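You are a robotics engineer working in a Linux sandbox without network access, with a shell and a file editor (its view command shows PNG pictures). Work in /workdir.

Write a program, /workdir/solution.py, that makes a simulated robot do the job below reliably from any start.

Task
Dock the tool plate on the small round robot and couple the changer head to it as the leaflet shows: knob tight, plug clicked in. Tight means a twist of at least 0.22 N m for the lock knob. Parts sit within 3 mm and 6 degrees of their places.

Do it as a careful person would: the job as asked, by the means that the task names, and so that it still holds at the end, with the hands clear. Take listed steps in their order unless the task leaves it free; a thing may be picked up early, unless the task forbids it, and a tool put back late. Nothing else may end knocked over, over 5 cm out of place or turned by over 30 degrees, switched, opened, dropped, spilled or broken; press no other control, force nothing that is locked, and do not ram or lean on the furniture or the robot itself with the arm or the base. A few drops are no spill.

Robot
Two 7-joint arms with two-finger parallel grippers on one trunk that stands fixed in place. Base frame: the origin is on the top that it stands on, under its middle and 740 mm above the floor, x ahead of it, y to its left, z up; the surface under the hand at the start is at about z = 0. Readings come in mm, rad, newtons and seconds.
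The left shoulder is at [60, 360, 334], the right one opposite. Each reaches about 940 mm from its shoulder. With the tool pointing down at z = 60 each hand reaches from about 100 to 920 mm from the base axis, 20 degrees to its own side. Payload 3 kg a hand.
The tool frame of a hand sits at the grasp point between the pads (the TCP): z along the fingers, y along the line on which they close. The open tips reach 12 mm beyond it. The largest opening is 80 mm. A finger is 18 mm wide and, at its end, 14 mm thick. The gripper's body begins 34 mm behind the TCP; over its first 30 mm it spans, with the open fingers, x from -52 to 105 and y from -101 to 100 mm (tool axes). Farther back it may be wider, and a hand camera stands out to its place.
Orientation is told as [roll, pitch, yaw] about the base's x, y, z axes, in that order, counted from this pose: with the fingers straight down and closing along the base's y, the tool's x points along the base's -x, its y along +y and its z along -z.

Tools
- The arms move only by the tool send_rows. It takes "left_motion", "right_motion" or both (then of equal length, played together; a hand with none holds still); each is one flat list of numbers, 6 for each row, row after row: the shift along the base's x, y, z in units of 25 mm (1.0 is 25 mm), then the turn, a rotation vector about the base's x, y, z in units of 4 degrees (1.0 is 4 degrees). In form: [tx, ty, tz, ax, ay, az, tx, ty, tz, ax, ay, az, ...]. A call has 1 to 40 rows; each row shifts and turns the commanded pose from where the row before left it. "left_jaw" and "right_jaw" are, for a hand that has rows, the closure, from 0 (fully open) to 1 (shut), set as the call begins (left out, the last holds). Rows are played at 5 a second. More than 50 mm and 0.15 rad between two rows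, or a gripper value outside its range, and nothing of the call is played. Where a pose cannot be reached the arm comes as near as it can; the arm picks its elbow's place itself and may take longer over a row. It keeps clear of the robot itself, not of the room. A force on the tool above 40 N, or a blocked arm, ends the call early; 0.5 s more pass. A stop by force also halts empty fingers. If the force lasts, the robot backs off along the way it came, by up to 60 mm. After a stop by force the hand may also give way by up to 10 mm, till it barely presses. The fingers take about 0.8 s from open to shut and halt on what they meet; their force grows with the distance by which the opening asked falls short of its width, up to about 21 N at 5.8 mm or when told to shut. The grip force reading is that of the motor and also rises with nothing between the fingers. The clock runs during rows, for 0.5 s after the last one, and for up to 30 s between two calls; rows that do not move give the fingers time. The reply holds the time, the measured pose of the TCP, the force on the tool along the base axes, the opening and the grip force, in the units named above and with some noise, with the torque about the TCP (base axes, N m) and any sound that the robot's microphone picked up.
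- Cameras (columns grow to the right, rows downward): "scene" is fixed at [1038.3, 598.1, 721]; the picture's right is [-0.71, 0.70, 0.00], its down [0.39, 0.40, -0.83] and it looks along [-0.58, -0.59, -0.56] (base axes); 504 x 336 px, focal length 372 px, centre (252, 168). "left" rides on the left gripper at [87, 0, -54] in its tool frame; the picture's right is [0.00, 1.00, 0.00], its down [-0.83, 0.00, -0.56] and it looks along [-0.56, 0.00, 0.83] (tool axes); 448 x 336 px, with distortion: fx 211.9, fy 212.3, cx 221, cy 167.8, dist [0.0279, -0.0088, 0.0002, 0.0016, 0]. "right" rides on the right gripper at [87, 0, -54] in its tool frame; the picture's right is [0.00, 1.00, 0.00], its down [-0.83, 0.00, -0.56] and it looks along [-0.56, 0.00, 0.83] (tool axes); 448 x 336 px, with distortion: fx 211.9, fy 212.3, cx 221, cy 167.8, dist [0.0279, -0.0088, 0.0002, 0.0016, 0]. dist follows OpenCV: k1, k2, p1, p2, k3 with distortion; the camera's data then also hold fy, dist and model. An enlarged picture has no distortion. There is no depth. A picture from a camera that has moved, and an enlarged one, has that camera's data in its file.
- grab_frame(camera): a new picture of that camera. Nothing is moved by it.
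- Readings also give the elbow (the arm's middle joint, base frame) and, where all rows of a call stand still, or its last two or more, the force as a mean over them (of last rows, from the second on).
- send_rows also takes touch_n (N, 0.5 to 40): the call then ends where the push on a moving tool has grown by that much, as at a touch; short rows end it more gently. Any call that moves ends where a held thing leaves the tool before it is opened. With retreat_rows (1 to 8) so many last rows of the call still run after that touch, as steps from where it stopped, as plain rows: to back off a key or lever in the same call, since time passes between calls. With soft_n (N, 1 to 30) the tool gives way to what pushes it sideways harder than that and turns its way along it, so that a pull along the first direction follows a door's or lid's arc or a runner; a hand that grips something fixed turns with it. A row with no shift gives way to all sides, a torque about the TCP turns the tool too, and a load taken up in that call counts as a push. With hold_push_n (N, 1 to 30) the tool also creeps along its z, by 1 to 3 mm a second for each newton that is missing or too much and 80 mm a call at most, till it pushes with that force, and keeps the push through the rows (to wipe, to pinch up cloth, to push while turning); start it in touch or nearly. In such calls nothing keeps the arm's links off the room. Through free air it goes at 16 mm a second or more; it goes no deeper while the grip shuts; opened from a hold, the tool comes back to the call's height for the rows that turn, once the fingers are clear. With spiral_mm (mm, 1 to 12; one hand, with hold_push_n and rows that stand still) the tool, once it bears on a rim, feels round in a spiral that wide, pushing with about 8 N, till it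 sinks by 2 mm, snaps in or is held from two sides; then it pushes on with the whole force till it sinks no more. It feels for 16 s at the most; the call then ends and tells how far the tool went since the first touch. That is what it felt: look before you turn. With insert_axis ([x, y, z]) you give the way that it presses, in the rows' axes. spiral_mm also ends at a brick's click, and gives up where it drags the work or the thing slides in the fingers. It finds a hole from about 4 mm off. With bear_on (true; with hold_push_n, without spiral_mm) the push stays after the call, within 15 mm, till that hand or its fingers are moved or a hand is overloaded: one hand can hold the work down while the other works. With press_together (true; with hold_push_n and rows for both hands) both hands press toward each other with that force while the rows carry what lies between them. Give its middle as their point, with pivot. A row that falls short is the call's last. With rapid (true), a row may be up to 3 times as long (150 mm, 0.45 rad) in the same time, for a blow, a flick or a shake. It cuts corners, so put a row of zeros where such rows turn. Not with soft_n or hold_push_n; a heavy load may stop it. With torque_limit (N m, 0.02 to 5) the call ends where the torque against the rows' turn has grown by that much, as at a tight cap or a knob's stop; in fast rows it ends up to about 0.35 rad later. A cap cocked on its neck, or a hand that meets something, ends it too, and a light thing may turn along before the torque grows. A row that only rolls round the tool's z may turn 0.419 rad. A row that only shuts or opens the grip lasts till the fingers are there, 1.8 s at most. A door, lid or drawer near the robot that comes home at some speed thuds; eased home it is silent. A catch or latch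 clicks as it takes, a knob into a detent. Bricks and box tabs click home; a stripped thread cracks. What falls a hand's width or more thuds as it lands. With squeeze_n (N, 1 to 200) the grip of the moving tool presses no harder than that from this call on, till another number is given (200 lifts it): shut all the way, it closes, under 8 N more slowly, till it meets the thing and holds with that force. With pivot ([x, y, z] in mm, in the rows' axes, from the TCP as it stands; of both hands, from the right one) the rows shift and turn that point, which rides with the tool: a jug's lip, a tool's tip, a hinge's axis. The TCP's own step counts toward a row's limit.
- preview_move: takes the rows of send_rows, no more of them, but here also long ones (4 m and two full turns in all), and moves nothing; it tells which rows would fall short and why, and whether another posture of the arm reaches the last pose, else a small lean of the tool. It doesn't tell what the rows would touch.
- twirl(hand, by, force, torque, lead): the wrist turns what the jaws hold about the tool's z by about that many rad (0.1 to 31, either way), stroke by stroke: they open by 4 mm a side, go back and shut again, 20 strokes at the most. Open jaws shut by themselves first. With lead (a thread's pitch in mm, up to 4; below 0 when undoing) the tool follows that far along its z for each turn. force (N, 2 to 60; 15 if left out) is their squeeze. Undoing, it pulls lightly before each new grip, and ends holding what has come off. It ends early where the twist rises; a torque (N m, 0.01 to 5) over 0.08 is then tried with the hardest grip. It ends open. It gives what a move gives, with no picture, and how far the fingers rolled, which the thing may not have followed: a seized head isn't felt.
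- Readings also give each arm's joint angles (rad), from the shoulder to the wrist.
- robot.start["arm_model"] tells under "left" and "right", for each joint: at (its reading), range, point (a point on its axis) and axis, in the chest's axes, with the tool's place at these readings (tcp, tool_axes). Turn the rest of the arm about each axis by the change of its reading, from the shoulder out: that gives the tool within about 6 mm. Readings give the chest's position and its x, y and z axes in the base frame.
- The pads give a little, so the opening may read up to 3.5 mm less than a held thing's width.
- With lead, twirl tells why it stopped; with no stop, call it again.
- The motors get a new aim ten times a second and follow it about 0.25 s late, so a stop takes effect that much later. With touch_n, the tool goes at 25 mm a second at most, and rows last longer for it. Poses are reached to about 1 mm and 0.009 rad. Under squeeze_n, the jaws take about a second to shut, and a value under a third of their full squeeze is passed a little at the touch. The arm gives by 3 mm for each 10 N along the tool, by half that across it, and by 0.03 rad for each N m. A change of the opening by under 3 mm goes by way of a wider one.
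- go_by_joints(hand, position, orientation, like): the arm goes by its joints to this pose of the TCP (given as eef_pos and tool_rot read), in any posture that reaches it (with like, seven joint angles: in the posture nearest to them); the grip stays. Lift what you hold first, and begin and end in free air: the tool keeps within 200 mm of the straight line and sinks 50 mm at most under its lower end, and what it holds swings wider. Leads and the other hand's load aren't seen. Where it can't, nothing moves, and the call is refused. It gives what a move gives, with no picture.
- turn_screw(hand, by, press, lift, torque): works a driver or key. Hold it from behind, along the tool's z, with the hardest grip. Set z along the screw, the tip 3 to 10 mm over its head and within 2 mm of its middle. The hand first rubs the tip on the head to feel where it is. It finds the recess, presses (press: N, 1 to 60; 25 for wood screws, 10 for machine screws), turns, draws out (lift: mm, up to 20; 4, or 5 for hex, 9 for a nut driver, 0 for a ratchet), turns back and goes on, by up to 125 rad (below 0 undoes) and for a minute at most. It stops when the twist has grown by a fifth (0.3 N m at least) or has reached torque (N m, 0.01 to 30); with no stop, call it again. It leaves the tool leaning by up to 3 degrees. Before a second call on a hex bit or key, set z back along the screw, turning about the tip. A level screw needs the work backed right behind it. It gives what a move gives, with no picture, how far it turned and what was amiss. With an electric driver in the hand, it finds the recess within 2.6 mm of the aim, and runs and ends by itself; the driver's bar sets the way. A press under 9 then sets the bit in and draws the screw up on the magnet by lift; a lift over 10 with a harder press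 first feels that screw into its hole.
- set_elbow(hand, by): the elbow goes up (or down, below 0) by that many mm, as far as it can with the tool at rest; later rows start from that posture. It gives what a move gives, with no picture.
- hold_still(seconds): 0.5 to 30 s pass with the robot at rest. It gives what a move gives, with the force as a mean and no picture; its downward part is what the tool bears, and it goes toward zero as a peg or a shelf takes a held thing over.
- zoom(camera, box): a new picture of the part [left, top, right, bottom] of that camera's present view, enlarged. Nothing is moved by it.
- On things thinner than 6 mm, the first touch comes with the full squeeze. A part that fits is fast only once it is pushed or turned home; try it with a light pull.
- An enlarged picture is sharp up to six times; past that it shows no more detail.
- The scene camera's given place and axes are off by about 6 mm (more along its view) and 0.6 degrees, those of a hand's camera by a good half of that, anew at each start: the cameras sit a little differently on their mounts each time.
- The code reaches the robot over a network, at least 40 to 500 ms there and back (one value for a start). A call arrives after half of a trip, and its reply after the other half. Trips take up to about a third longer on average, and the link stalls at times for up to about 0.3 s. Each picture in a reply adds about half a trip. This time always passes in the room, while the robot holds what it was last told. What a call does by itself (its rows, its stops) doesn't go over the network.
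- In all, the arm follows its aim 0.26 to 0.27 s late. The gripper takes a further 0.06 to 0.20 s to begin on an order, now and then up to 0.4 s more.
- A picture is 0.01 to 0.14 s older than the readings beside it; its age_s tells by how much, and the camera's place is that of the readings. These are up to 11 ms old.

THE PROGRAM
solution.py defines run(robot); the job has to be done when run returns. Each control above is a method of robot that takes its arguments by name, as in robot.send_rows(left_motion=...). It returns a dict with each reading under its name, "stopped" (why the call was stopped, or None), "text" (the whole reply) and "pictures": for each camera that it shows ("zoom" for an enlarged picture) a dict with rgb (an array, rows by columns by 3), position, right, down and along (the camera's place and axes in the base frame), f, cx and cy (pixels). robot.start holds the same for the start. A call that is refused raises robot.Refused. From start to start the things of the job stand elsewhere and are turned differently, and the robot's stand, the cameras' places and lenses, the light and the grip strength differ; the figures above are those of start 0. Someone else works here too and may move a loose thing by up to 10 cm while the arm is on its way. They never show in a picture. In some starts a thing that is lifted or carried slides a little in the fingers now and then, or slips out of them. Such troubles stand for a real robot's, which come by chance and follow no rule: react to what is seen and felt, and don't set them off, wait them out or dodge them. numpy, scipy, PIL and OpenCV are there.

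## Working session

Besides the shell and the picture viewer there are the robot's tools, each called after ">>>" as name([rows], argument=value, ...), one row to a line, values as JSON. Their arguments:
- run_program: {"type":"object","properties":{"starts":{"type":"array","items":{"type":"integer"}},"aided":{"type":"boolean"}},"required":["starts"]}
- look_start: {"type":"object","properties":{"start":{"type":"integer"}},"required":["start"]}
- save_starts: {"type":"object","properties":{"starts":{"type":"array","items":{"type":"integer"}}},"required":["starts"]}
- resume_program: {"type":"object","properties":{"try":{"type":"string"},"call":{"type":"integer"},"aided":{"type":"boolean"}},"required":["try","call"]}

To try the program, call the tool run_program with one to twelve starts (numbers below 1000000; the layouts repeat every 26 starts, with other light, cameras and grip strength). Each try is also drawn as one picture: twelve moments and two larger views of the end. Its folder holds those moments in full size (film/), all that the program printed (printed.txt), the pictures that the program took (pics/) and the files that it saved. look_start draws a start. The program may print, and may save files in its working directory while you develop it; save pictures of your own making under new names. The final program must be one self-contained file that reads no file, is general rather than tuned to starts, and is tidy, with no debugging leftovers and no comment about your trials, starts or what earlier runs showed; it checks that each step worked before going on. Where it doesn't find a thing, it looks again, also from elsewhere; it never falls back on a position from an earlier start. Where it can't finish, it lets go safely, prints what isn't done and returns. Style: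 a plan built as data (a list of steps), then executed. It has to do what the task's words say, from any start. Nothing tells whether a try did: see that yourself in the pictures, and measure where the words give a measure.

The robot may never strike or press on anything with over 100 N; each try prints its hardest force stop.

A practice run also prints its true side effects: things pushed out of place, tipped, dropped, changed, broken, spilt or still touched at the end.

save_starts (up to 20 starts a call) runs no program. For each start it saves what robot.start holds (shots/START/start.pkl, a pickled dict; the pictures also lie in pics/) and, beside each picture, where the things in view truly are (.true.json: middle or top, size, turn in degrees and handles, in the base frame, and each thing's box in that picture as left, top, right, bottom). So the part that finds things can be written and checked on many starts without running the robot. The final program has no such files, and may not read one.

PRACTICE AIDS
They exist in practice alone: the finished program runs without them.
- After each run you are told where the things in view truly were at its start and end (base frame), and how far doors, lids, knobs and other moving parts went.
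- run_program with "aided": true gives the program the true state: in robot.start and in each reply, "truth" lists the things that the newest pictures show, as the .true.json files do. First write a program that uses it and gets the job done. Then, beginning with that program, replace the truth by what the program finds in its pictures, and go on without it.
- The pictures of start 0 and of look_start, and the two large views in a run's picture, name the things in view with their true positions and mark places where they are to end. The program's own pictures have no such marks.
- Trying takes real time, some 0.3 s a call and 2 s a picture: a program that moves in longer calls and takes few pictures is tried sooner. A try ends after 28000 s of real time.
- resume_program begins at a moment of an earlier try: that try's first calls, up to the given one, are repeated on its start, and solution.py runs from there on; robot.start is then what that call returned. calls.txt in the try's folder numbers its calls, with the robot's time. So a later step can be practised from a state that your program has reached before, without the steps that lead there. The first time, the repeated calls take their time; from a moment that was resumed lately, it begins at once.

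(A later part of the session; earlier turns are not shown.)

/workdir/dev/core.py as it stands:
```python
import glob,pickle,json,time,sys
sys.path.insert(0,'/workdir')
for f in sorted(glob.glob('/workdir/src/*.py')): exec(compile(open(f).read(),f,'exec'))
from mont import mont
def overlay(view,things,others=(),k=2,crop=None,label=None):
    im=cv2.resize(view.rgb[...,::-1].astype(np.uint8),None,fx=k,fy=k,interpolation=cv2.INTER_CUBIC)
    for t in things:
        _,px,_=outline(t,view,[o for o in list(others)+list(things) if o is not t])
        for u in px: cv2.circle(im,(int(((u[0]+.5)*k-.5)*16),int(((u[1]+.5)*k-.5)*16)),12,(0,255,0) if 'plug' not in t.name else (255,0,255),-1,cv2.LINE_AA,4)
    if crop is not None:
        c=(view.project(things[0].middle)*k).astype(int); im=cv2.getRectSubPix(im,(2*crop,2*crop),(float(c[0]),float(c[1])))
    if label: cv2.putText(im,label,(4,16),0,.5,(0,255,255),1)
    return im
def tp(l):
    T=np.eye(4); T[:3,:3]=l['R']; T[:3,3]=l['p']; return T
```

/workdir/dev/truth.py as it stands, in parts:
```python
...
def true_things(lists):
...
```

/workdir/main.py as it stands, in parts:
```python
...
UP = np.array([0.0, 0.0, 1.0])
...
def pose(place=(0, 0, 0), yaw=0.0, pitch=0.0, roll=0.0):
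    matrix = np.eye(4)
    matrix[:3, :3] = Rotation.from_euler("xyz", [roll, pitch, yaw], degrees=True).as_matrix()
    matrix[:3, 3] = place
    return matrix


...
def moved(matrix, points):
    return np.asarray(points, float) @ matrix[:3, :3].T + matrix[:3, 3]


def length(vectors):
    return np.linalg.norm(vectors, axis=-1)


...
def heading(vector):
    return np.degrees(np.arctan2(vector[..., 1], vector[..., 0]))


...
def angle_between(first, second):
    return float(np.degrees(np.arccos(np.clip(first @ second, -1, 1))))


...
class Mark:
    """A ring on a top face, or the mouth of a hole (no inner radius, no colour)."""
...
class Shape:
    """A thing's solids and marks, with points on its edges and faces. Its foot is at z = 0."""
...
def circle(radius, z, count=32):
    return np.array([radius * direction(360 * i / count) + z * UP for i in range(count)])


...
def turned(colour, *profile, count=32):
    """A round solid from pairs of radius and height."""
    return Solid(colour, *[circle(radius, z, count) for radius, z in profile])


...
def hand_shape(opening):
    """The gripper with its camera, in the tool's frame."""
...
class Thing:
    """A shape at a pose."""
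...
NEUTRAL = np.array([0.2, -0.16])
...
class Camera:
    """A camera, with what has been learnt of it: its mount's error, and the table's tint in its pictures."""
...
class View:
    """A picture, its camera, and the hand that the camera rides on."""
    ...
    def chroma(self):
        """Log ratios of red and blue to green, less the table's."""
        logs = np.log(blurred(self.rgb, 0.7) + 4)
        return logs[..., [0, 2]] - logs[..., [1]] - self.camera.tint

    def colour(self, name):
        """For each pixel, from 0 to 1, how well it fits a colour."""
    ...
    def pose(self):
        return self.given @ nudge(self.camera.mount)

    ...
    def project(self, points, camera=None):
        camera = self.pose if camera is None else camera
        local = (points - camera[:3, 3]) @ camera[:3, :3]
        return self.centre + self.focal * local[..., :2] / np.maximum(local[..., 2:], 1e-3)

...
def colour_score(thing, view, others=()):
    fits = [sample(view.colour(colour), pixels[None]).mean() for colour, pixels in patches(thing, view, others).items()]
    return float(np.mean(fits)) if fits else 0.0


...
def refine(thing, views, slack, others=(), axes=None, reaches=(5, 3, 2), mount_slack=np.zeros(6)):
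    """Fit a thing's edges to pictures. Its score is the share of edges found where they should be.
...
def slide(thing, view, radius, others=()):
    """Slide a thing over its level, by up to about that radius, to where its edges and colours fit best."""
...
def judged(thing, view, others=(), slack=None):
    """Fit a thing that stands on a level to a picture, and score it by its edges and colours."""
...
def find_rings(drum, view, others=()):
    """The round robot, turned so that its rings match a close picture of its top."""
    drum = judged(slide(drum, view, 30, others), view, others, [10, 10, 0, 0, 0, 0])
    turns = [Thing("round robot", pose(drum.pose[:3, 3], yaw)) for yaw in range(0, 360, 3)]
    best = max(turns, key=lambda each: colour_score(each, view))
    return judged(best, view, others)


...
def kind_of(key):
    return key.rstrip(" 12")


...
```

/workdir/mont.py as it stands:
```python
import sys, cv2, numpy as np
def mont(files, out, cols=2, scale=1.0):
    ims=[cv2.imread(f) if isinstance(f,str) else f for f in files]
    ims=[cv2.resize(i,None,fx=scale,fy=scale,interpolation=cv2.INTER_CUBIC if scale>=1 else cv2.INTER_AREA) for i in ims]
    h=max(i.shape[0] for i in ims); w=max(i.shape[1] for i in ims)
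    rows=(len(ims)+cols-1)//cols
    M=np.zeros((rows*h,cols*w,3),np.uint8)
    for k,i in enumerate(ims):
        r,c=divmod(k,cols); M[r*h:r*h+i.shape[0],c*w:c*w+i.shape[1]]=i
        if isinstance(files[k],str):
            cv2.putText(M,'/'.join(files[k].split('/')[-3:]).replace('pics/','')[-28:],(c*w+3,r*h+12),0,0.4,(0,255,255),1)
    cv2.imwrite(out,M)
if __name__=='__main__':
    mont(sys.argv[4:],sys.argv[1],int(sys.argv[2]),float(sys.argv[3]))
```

```bash
cd /workdir && cat runs/009_start0/dev.txt | cut -c1-260 | head -40; cat runs/009_start4/dev.txt | cut -c1-260 | head -70; ls runs/009_start4
```

```text
   0.0  prepare
   0.0       pic 0 scene
   0.0   survey 0.0
   0.0       send_ l 7 {'left_jaw': 0.0} [566.3, -91.7, 395.2] [0.2, 0.1, 0.1] F [0.1, 0.4, -0.5] w 80.1 q   ["left joints allow a turn about the tool's z of: [4.712, -1.396]"]
   5.9       pic 1 left
   5.9       pic 2 left
   5.9   survey -90.0
   5.9       send_ r 6 {} [422.7, -469.9, 436.4] [0.3, 0.0, -18.1] F [0.8, 1.6, 0.3] w 80.0 q  stopped in row 6 (right hand): the force on the tool passed its limit at 42 N (the readings are from after the ["right joints allow a turn about the tool's z of: [3.
   9.7   TROUBLE survey stopped in row 6 (right hand): the force on the tool passed its limit at 42 N (the readings are from after the stop); the commanded pose is now the measured one
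   9.7  TROUBLE prepare stopped in row 6 (right hand): the force on the tool passed its limit at 42 N (the readings are from after the stop); the commanded pose is now the measured one
   9.7 Traceback (most recent call last):
  File "solution.py", line 1687, in run
    try: _run(Spy(robot))
         ~~~~^^^^^^^^^^^^
  File "solution.py", line 1626, in run
    job.prepare()
    ~~~~~~~~~~~^^
  File "solution.py", line 1668, in g
    r=f(self,*a,**k); note=''
  File "solution.py", line 1280, in prepare
    views = [view for azimuth in self.compass(4) for view in self.survey(azimuth)]
                                                             ~~~~~~~~~~~^^^^^^^^^
  File "solution.py", line 1668, in g
    r=f(self,*a,**k); note=''
  File "solution.py", line 1301, in survey
    if not any(self.travel(choice.arm, choice.state, 80) for choice in choices[:4]):
           ~~~^^^^^^^^^^^^^^^^^^^^^^^^^^^^^^^^^^^^^^^^^^^^^^^^^^^^^^^^^^^^^^^^^^^^^
  File "solution.py", line 1301, in <genexpr>
    if not any(self.travel(choice.arm, choice.state, 80) for choice in choices[:4]):
               ~~~~~~~~~~~^^^^^^^^^^^^^^^^^^^^^^^^^^^^^^
  File "solution.py", line 1237, in travel
    self.make_room(arm, whole)
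    ~~~~~~~~~~~~~~^^^^^^^^^^^^
  File "solution.py", line 1261, in make_room
    self.checked(idle.play(route))
    ~~~~~~~~~~~~^^^^^^^^^^^^^^^^^^
  File "solution.py", line 1267, in checked
    raise Trouble(reply["stopped"])
<run_path>.Trouble: stopped in row 6 (right hand): the force on the tool passed its limit at 42 N (the readings are from after the stop); the commanded pose is now the measured one

   0.0  prepare
   0.0       pic 0 scene
   0.0   survey -89.99999999999997
   0.0       send_ r 10 {'right_jaw': 0.0} [393.5, -462.2, 404.0] [0.3, 12.0, -70.1] F [-0.3, 0.2, 0.2] w 79.9 q   ["right joints allow a turn about the tool's z of: [2.269, -5.585]"]
   6.4       pic 1 right
   6.4       pic 2 right
   6.4   survey 0.0
   6.4       send_ l 5 {} [388.4, 170.5, 330.8] [0.1, -0.3, -29.9] F [0.0, 0.9, 1.1] w 79.7 q   ["left joints allow a turn about the tool's z of: [4.538, -2.793]"]
  10.2       send_ r 8 {'right_jaw': 0.0} [587.7, -160.0, 397.3] [0.0, -0.1, -20.0] F [0.6, 0.9, -0.2] w 79.9 q   ["right joints allow a turn about the tool's z of: [1.222, -4.363]"]
  13.7       pic 3 right
  13.7       pic 4 right
  13.7   survey 90.0
  13.7       send_ l 3 {} [433.1, 295.1, 329.1] [-0.4, 0.1, -10.1] F [-0.2, 0.6, -0.6] w 79.7 q   ["left joints allow a turn about the tool's z of: [4.538, -2.967]"]
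  17.2       send_ r 12 {'right_jaw': 0.0} [364.6, 8.3, 397.5] [-0.1, 0.0, 70.2] F [-0.1, 0.8, -0.6] w 79.9 q [0.3, -0.3, 0.5, 2.2, 0.1, 1.2, -0.5]  ["right joints allow a turn about the tool's z of: [3.142, -3.316]"]
  20.7       pic 5 right
  20.7       pic 6 right
  20.7   survey 180.00000000000003
  20.7       send_ r 13 {'right_jaw': 0.0} [116.6, -184.7, 404.7] [0.0, 11.9, 160.0] F [-0.1, -0.2, -0.8] w 79.9 q [1.0, -1.3, 0.3, 2.8, 0.1, 1.6, -1.7]  ["right joints allow a turn about the tool's z of: [4.363, -3.316]"]
  26.4       pic 7 right
  26.4       pic 8 right
  26.4   note_leaflet 
  26.4   => note_leaflet leaflet@[672.9, -31.9, 0.0] y-102.5 t0.0 s165.68 cpu 13.9
  26.4   calibrate right
  26.4       send_ r 14 {} [407.5, -196.1, 329.8] [-0.2, 0.1, 149.9] F [0.5, 0.8, -0.7] w 79.9 q [0.6, -0.5, -0.2, 2.6, -0.1, 1.1, -2.1]  ["right joints allow a turn about the tool's z of: [4.887, -2.443]"]
  45.7       pic 9 right
  45.7       send_ r 2 {} [431.1, -208.5, 403.5] [-0.2, 0.1, 150.0] F [0.1, -0.1, 0.1] w 79.9 q   ["right joints allow a turn about the tool's z of: [5.236, -2.443]"]
  48.9       pic 10 right
  48.9       send_ r 3 {} [390.5, -186.4, 278.3] [-0.1, 0.1, 149.9] F [0.8, -0.2, 0.3] w 79.9 q   ["right joints allow a turn about the tool's z of: [4.887, -2.269]"]
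  52.4       pic 11 right
  52.4   TROUBLE calibrate the round robot's rings are not to be seen
  52.4  TROUBLE prepare the round robot's rings are not to be seen
  52.4 Traceback (most recent call last):
  File "solution.py", line 1687, in run
    try: _run(Spy(robot))
         ~~~~^^^^^^^^^^^^
  File "solution.py", line 1626, in run
    job.prepare()
    ~~~~~~~~~~~^^
  File "solution.py", line 1668, in g
    r=f(self,*a,**k); note=''
  File "solution.py", line 1283, in prepare
    self.calibrate(arm)
    ~~~~~~~~~~~~~~^^^^^
  File "solution.py", line 1668, in g
    r=f(self,*a,**k); note=''
  File "solution.py", line 1329, in calibrate
    raise Trouble("the round robot's rings are not to be seen")
<run_path>.Trouble: the round robot's rings are not to be seen

calls.txt
dev.txt
film
film.png
log.pkl
pics
printed.txt
solution.py
```

View /workdir/runs/009_start0/film.png

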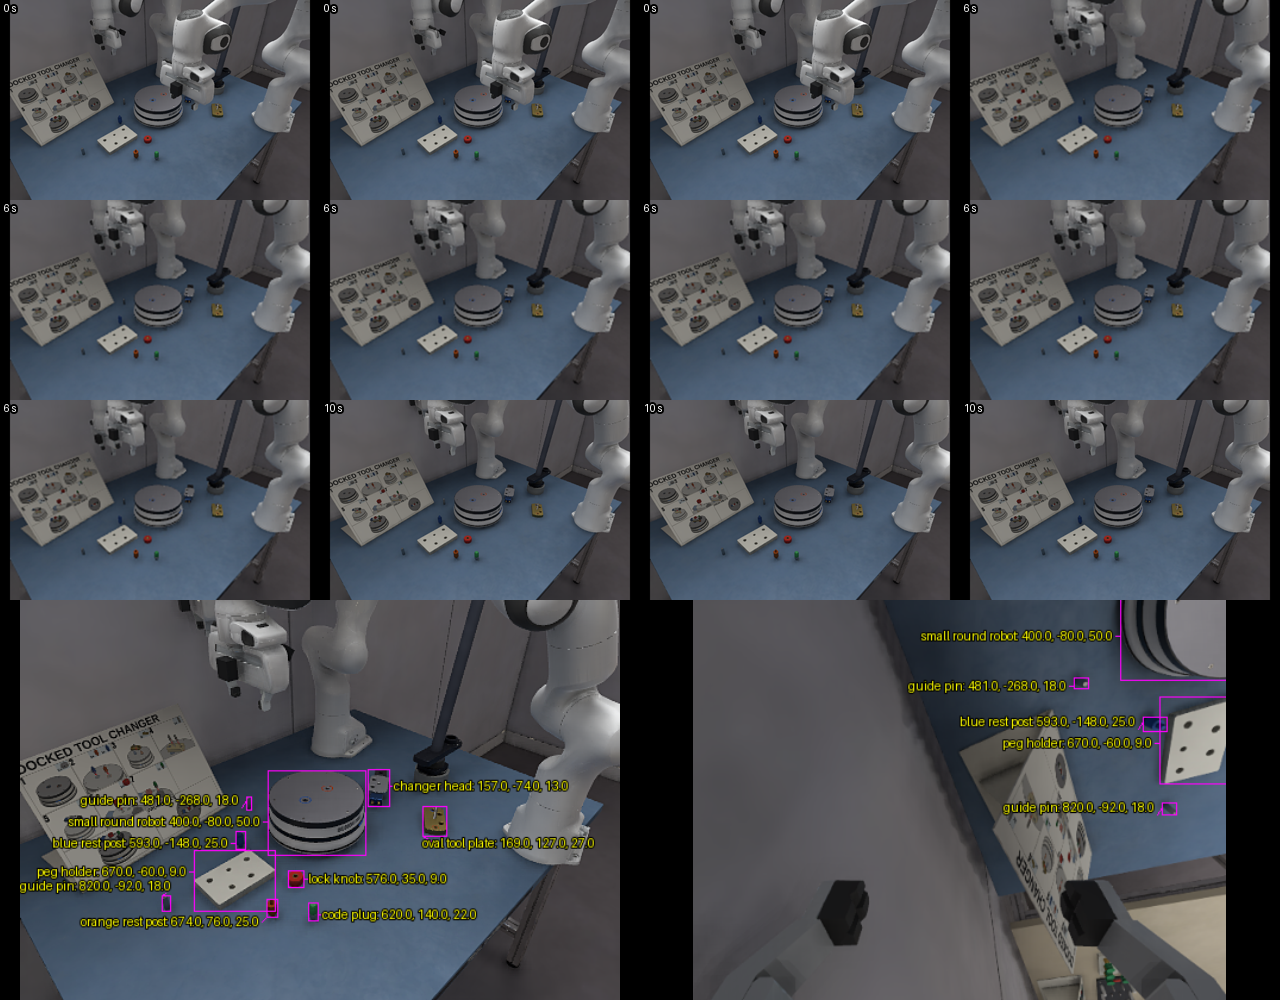

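```bash
cd /workdir && cat >> dev/core.py <<'EOF'
exec(open('/workdir/dev/truth.py').read())
class LR:
    def __init__(s,start): s.start=start
class Log:
    def __init__(s,run):
        s.dir=glob.glob('/workdir/runs/%s*'%run)[0]; s.L=pickle.load(open(s.dir+'/log.pkl','rb')); s.r=LR(s.L['start'])
        s.cams={c:Camera(s.r,c) for c in ('scene','left','right')}; s.V=s.L['views']
    def view(s,i,own=True):
        v=s.V[i]; c=s.cams[v['cam']]
        if own: c=copy.copy(c); c.mount=v['mount'].copy(); c.bias=v['bias'].copy()
        hand=Thing('hand',v['tool'],hand_shape(round(v['opening']))) if v['tool'] is not None else None
        return View(v['pic'],c,hand)
    def things(s,i): return {k:Thing(n,p) for k,(n,p) in s.V[i]['things'].items()}
    def held(s,i):
        v=s.V[i]; return Thing(kind_of(v['held'][0]),v['tool']@v['held'][1]) if v['held'] else None
    def truth(s,i): return true_things([s.V[i]['truth']])
def brief(x):
    return '%s@%s y%.1f t%.1f s%.2f'%(x.name,x.pose[:3,3].round(1).tolist(),heading(x.pose[:2,0]),angle_between(x.pose[:3,2],UP),x.score)
def show(ims,out='v/a.png',cols=3):
    h=max(i.shape[0] for i in ims); w=max(i.shape[1] for i in ims); rows=(len(ims)+cols-1)//cols
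    M=np.zeros((rows*h,cols*w,3),np.uint8)
    for n,i in enumerate(ims): M[n//cols*h:n//cols*h+i.shape[0],n%cols*w:n%cols*w+i.shape[1]]=i
    cv2.imwrite('/workdir/'+out,M)
EOF
grep -n "truth.py\|core.py" dev/*.py | head -20
cat > /tmp/t1.py <<'EOF'
exec(open('/workdir/dev/core.py').read())
L=Log('009_start4'); ims=[]
for i in (9,10,11):
    v=L.view(i); d=L.things(i)['round robot']; print(v.size,v.focal,brief(d))
    s=slide(d,v,30); print(brief(s)); j=judged(s,v,(),[10,10,0,0,0,0]); print(brief(j))
    f=find_rings(d,v); print(brief(f),colour_score(f,v), brief(refine(f,[v],[4,4,0,0,0,6])))
    ims.append(overlay(v,[f],k=1))
show(ims,cols=2)
print(L.V[9]['truth'][0])
EOF
python3 /tmp/t1.py
```

```text
dev/c1.py:1:exec(open('dev/core.py').read()); exec(open('dev/truth.py').read())
dev/core.py:16:exec(open('/workdir/dev/truth.py').read())
dev/k1.py:1:exec(open('dev/core.py').read())
dev/k2.py:1:exec(open('dev/core.py').read()); exec(open('dev/truth.py').read())
dev/k3.py:1:exec(open('dev/core.py').read()); exec(open('dev/truth.py').read())
dev/p1.py:1:exec(open('dev/core.py').read()); exec(open('dev/truth.py').read())
dev/s1.py:1:exec(open('dev/core.py').read())
dev/s2.py:1:exec(open('dev/core.py').read())
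dev/s3.py:1:exec(open('dev/core.py').read())
[448 333] [330.2 330.2] drum@[391.9, -186.9, 0.0] y0.0 t0.0 s0.00
drum@[374.6, -204.8, 0.0] y0.0 t0.0 s1.01
drum@[374.8, -204.3, 0.0] y0.0 t0.0 s0.29
round robot@[375.1, -204.3, 0.0] y-92.2 t0.0 s0.16 0.3375685513019562 round robot@[375.1, -204.3, 0.0] y-91.9 t0.0 s0.44
[448 333] [415.9 415.9] drum@[391.9, -186.9, 0.0] y0.0 t0.0 s0.00
drum@[373.1, -203.4, 0.0] y0.0 t0.0 s1.04
drum@[374.3, -203.5, 0.0] y0.0 t0.0 s0.23
round robot@[375.2, -202.6, 0.0] y-93.0 t0.0 s0.11 0.3409779369831085 round robot@[376.1, -201.7, 0.0] y-89.6 t0.0 s0.59
[448 333] [270.4 270.4] drum@[391.9, -186.9, 0.0] y0.0 t0.0 s0.00
drum@[375.1, -203.6, 0.0] y0.0 t0.0 s0.83
drum@[375.9, -204.5, 0.0] y0.0 t0.0 s0.16
round robot@[376.0, -204.7, 0.0] y-89.7 t0.0 s0.11 0.3334920406341553 round robot@[375.9, -204.7, 0.0] y-89.6 t0.0 s0.44
{'name': 'blue rest post', 'centre': [499.0, -17.0, 25.0], 'size': [20.0, 20.0, 49.0], 'yaw': -69.0, 'tilt': 0, 'foot_top_z': [0.0, 49.0]}
```

View /workdir/v/a.png

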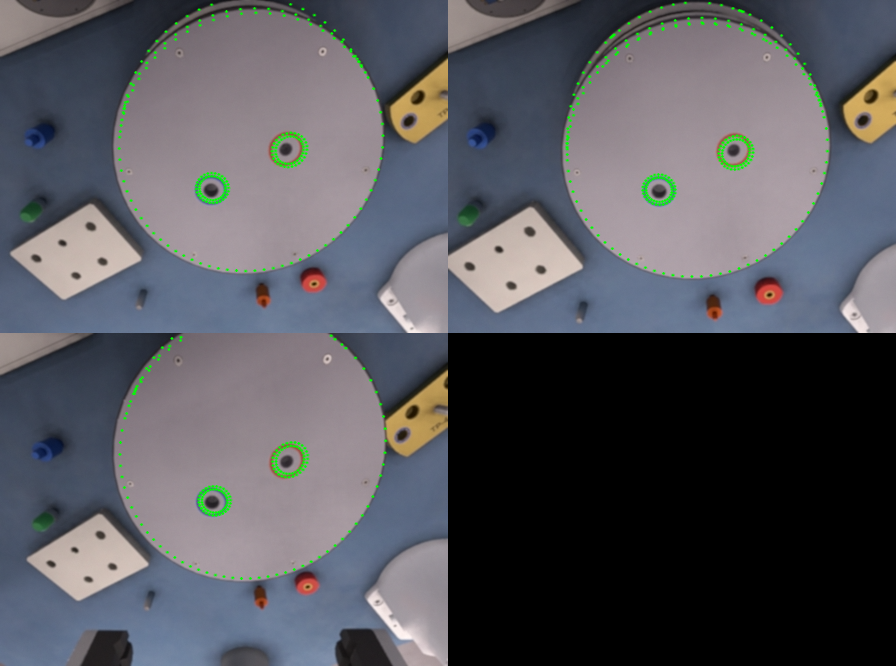

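```bash
cd /workdir && cat > /tmp/t1.py <<'EOF'
exec(open('/workdir/dev/core.py').read())
L=Log('009_start4'); ims=[]
print([t for t in L.V[9]['truth'] if 'robot' in t['name']])
v=L.view(11); f=Thing('round robot',pose((376,-204.7,0),-89.7))
for c in ('blue','orange','grey','table'): ims.append(cv2.cvtColor((v.colour(c)*255).astype(np.uint8),cv2.COLOR_GRAY2BGR))
ims.append(cv2.resize(v.rgb[90:210,180:340,::-1].astype(np.uint8),(448,336),interpolation=cv2.INTER_CUBIC))
for i in (1,2,3,4,5,6,7,8): ims.append(L.view(i).rgb[...,::-1].astype(np.uint8))
show(ims[:5]+ims[5:],cols=4)
print(v.camera.tint)
for n,c in (('blue',-38),('orange',38)):
    p=v.project(moved(f.pose,circle(13.5,100,12)+(c,0,0))).round().astype(int); ch=v.chroma[p[:,1],p[:,0]]-NEUTRAL
    print(n,length(ch).round(2),heading(ch).round())
p=v.project(moved(f.pose,circle(80,100,12))).round().astype(int).clip(0,330); ch=v.chroma[p[:,1],p[:,0]]-NEUTRAL; print(length(ch).round(2),heading(ch).round())
EOF
python3 /tmp/t1.py
```

```text
[{'name': 'small round robot', 'centre': [380.0, -200.0, 50.0], 'size': [252.0, 252.0, 100.0], 'yaw': -90.0, 'tilt': 0, 'foot_top_z': [0.0, 100.0]}]
[-0.12540436  0.21958447]
blue [0.02 0.06 0.13 0.31 0.27 0.06 0.05 0.09 0.29 0.24 0.1  0.03] [135. 121. 119. 121. 121. 117. 123. 121. 120. 119. 122. 128.]
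orange [0.03 0.07 0.16 0.53 0.25 0.09 0.11 0.16 0.4  0.34 0.21 0.1 ] [-41. -16. -19. -19. -19. -24. -23. -19. -18. -16. -18. -22.]
[0.02 0.01 0.01 0.01 0.01 0.01 0.02 0.02 0.02 0.02 0.02 0.02] [-69. -33. -52.  -8. -35. -62. -84. -82. -94. -87. -87. -77.]
```

View /workdir/v/a.png

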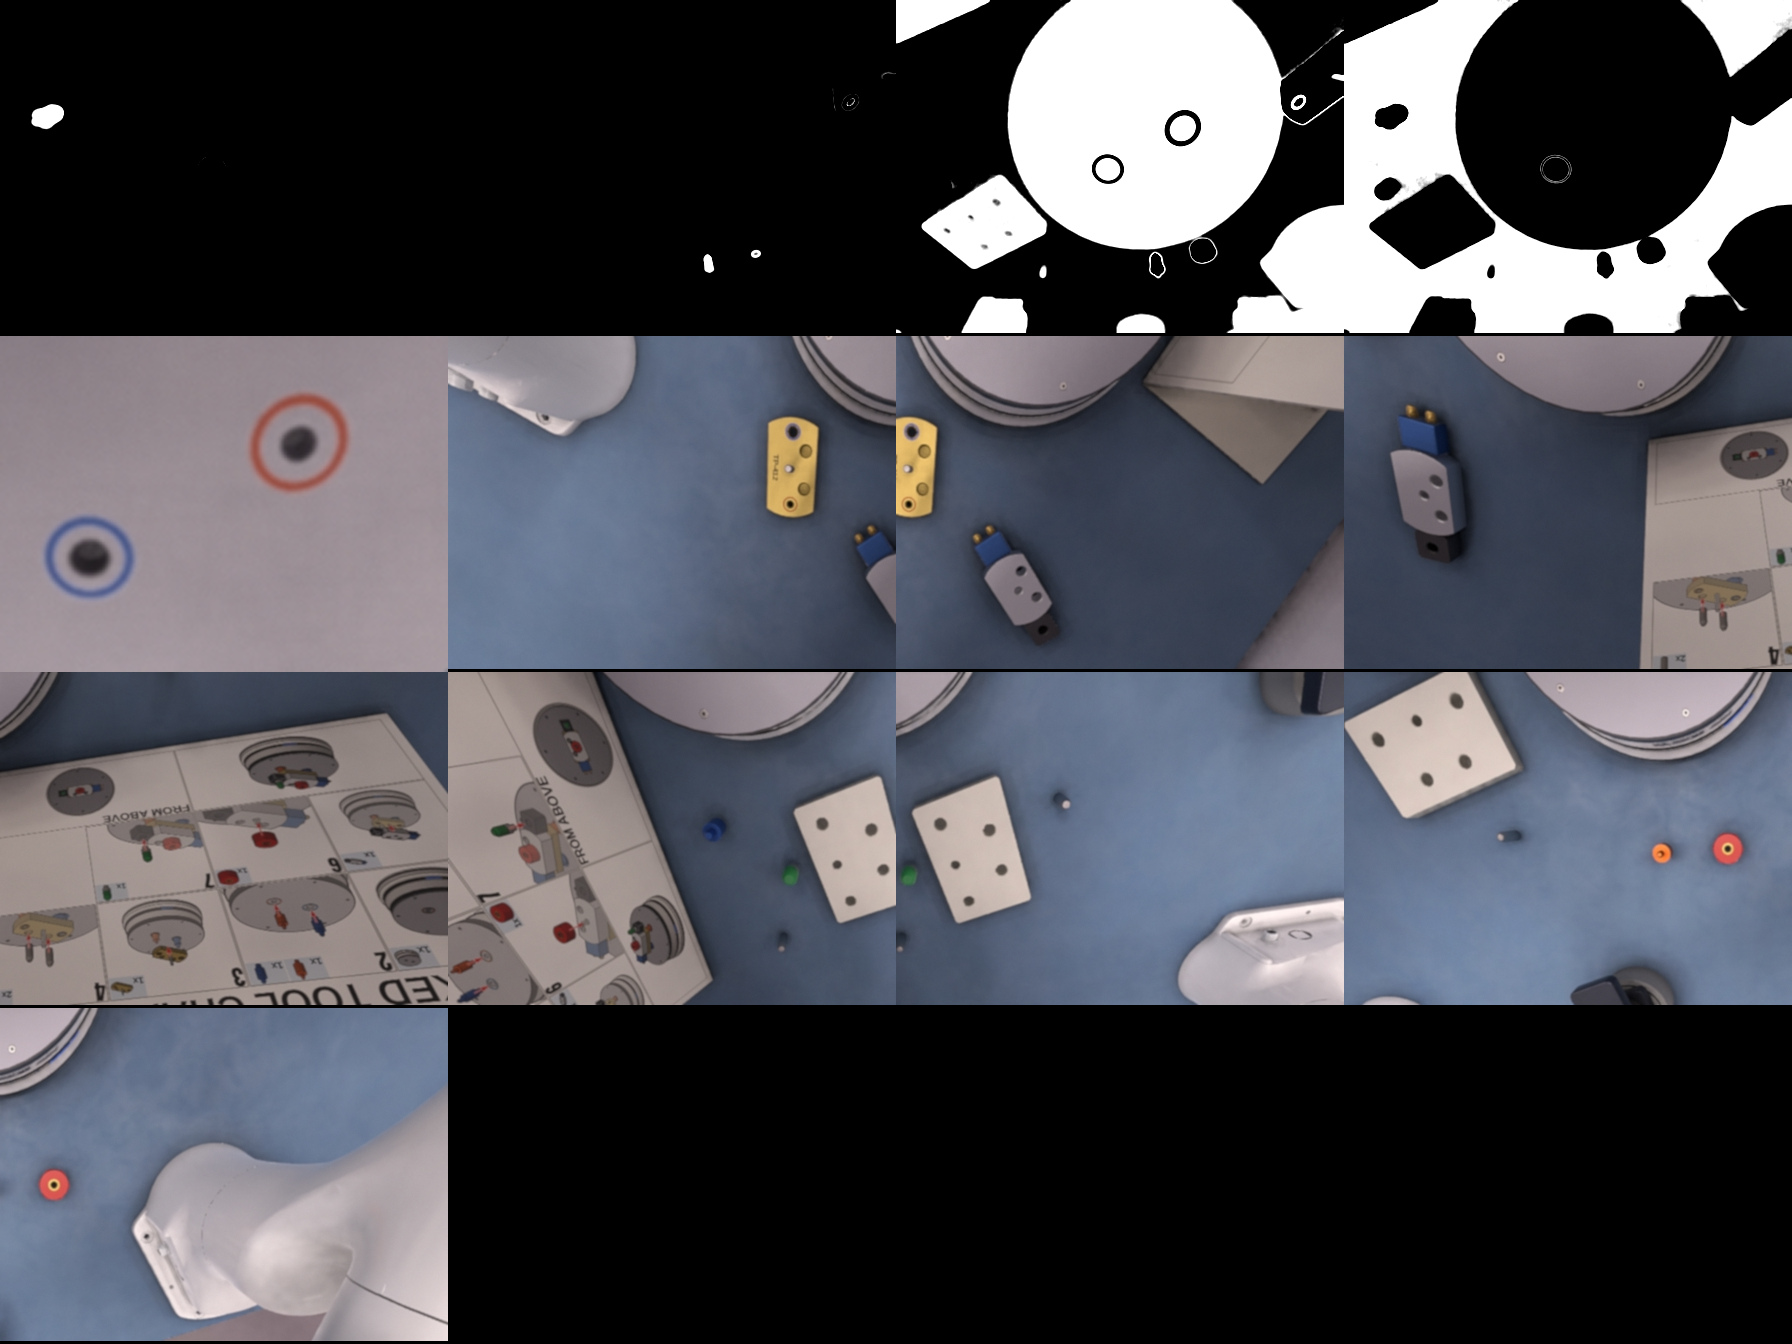

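```bash
cd /workdir && cat > /tmp/t1.py <<'EOF'
exec(open('/workdir/dev/core.py').read())
L=Log('009_start4'); ims=[]
V=[L.view(i,False) for i in (9,10,11)]
def sh(r,ro=14.95,ri=12): return Shape([turned("grey",(r,99.9),(r,100),count=72)],[Mark((-38,0,100),ro,ri,"blue"),Mark((38,0,100),ro,ri,"orange")],step=10)
for r in (116,117,118,119,120):
    V[0].camera.mount[:]=0
    f=Thing('round robot',pose((376,-204.7,0),-89.7),sh(r))
    for k in range(2): f=refine(f,V,[6,6,0,0,0,3],reaches=(4,3,2),mount_slack=[4,4,4,.6,.6,.6])
    print(r,brief(f),V[0].camera.mount.round(2))
    if r==118: ims=[overlay(v,[f],k=2) for v in V[1:]]
show(ims,cols=2)
EOF
python3 /tmp/t1.py
```

```text
116 round robot@[377.2, -202.7, 0.0] y-89.8 t0.0 s0.88 [ 1.01 -2.06  2.8  -0.   -0.13  0.11]
117 round robot@[376.4, -202.7, 0.0] y-89.9 t0.0 s0.95 [ 0.87 -1.23  0.96 -0.04 -0.09  0.26]
118 round robot@[374.5, -203.4, 0.0] y-89.4 t0.0 s0.99 [ 0.17 -0.58 -0.66 -0.2   0.32 -0.05]
119 round robot@[376.0, -204.7, 0.0] y-89.7 t0.0 s0.00 [ 0.17  0.54 -2.63 -0.14  0.23  0.14]
120 round robot@[376.0, -204.7, 0.0] y-89.7 t0.0 s0.00 [ 0.27  0.04 -2.67 -0.49  0.11  0.05]
```

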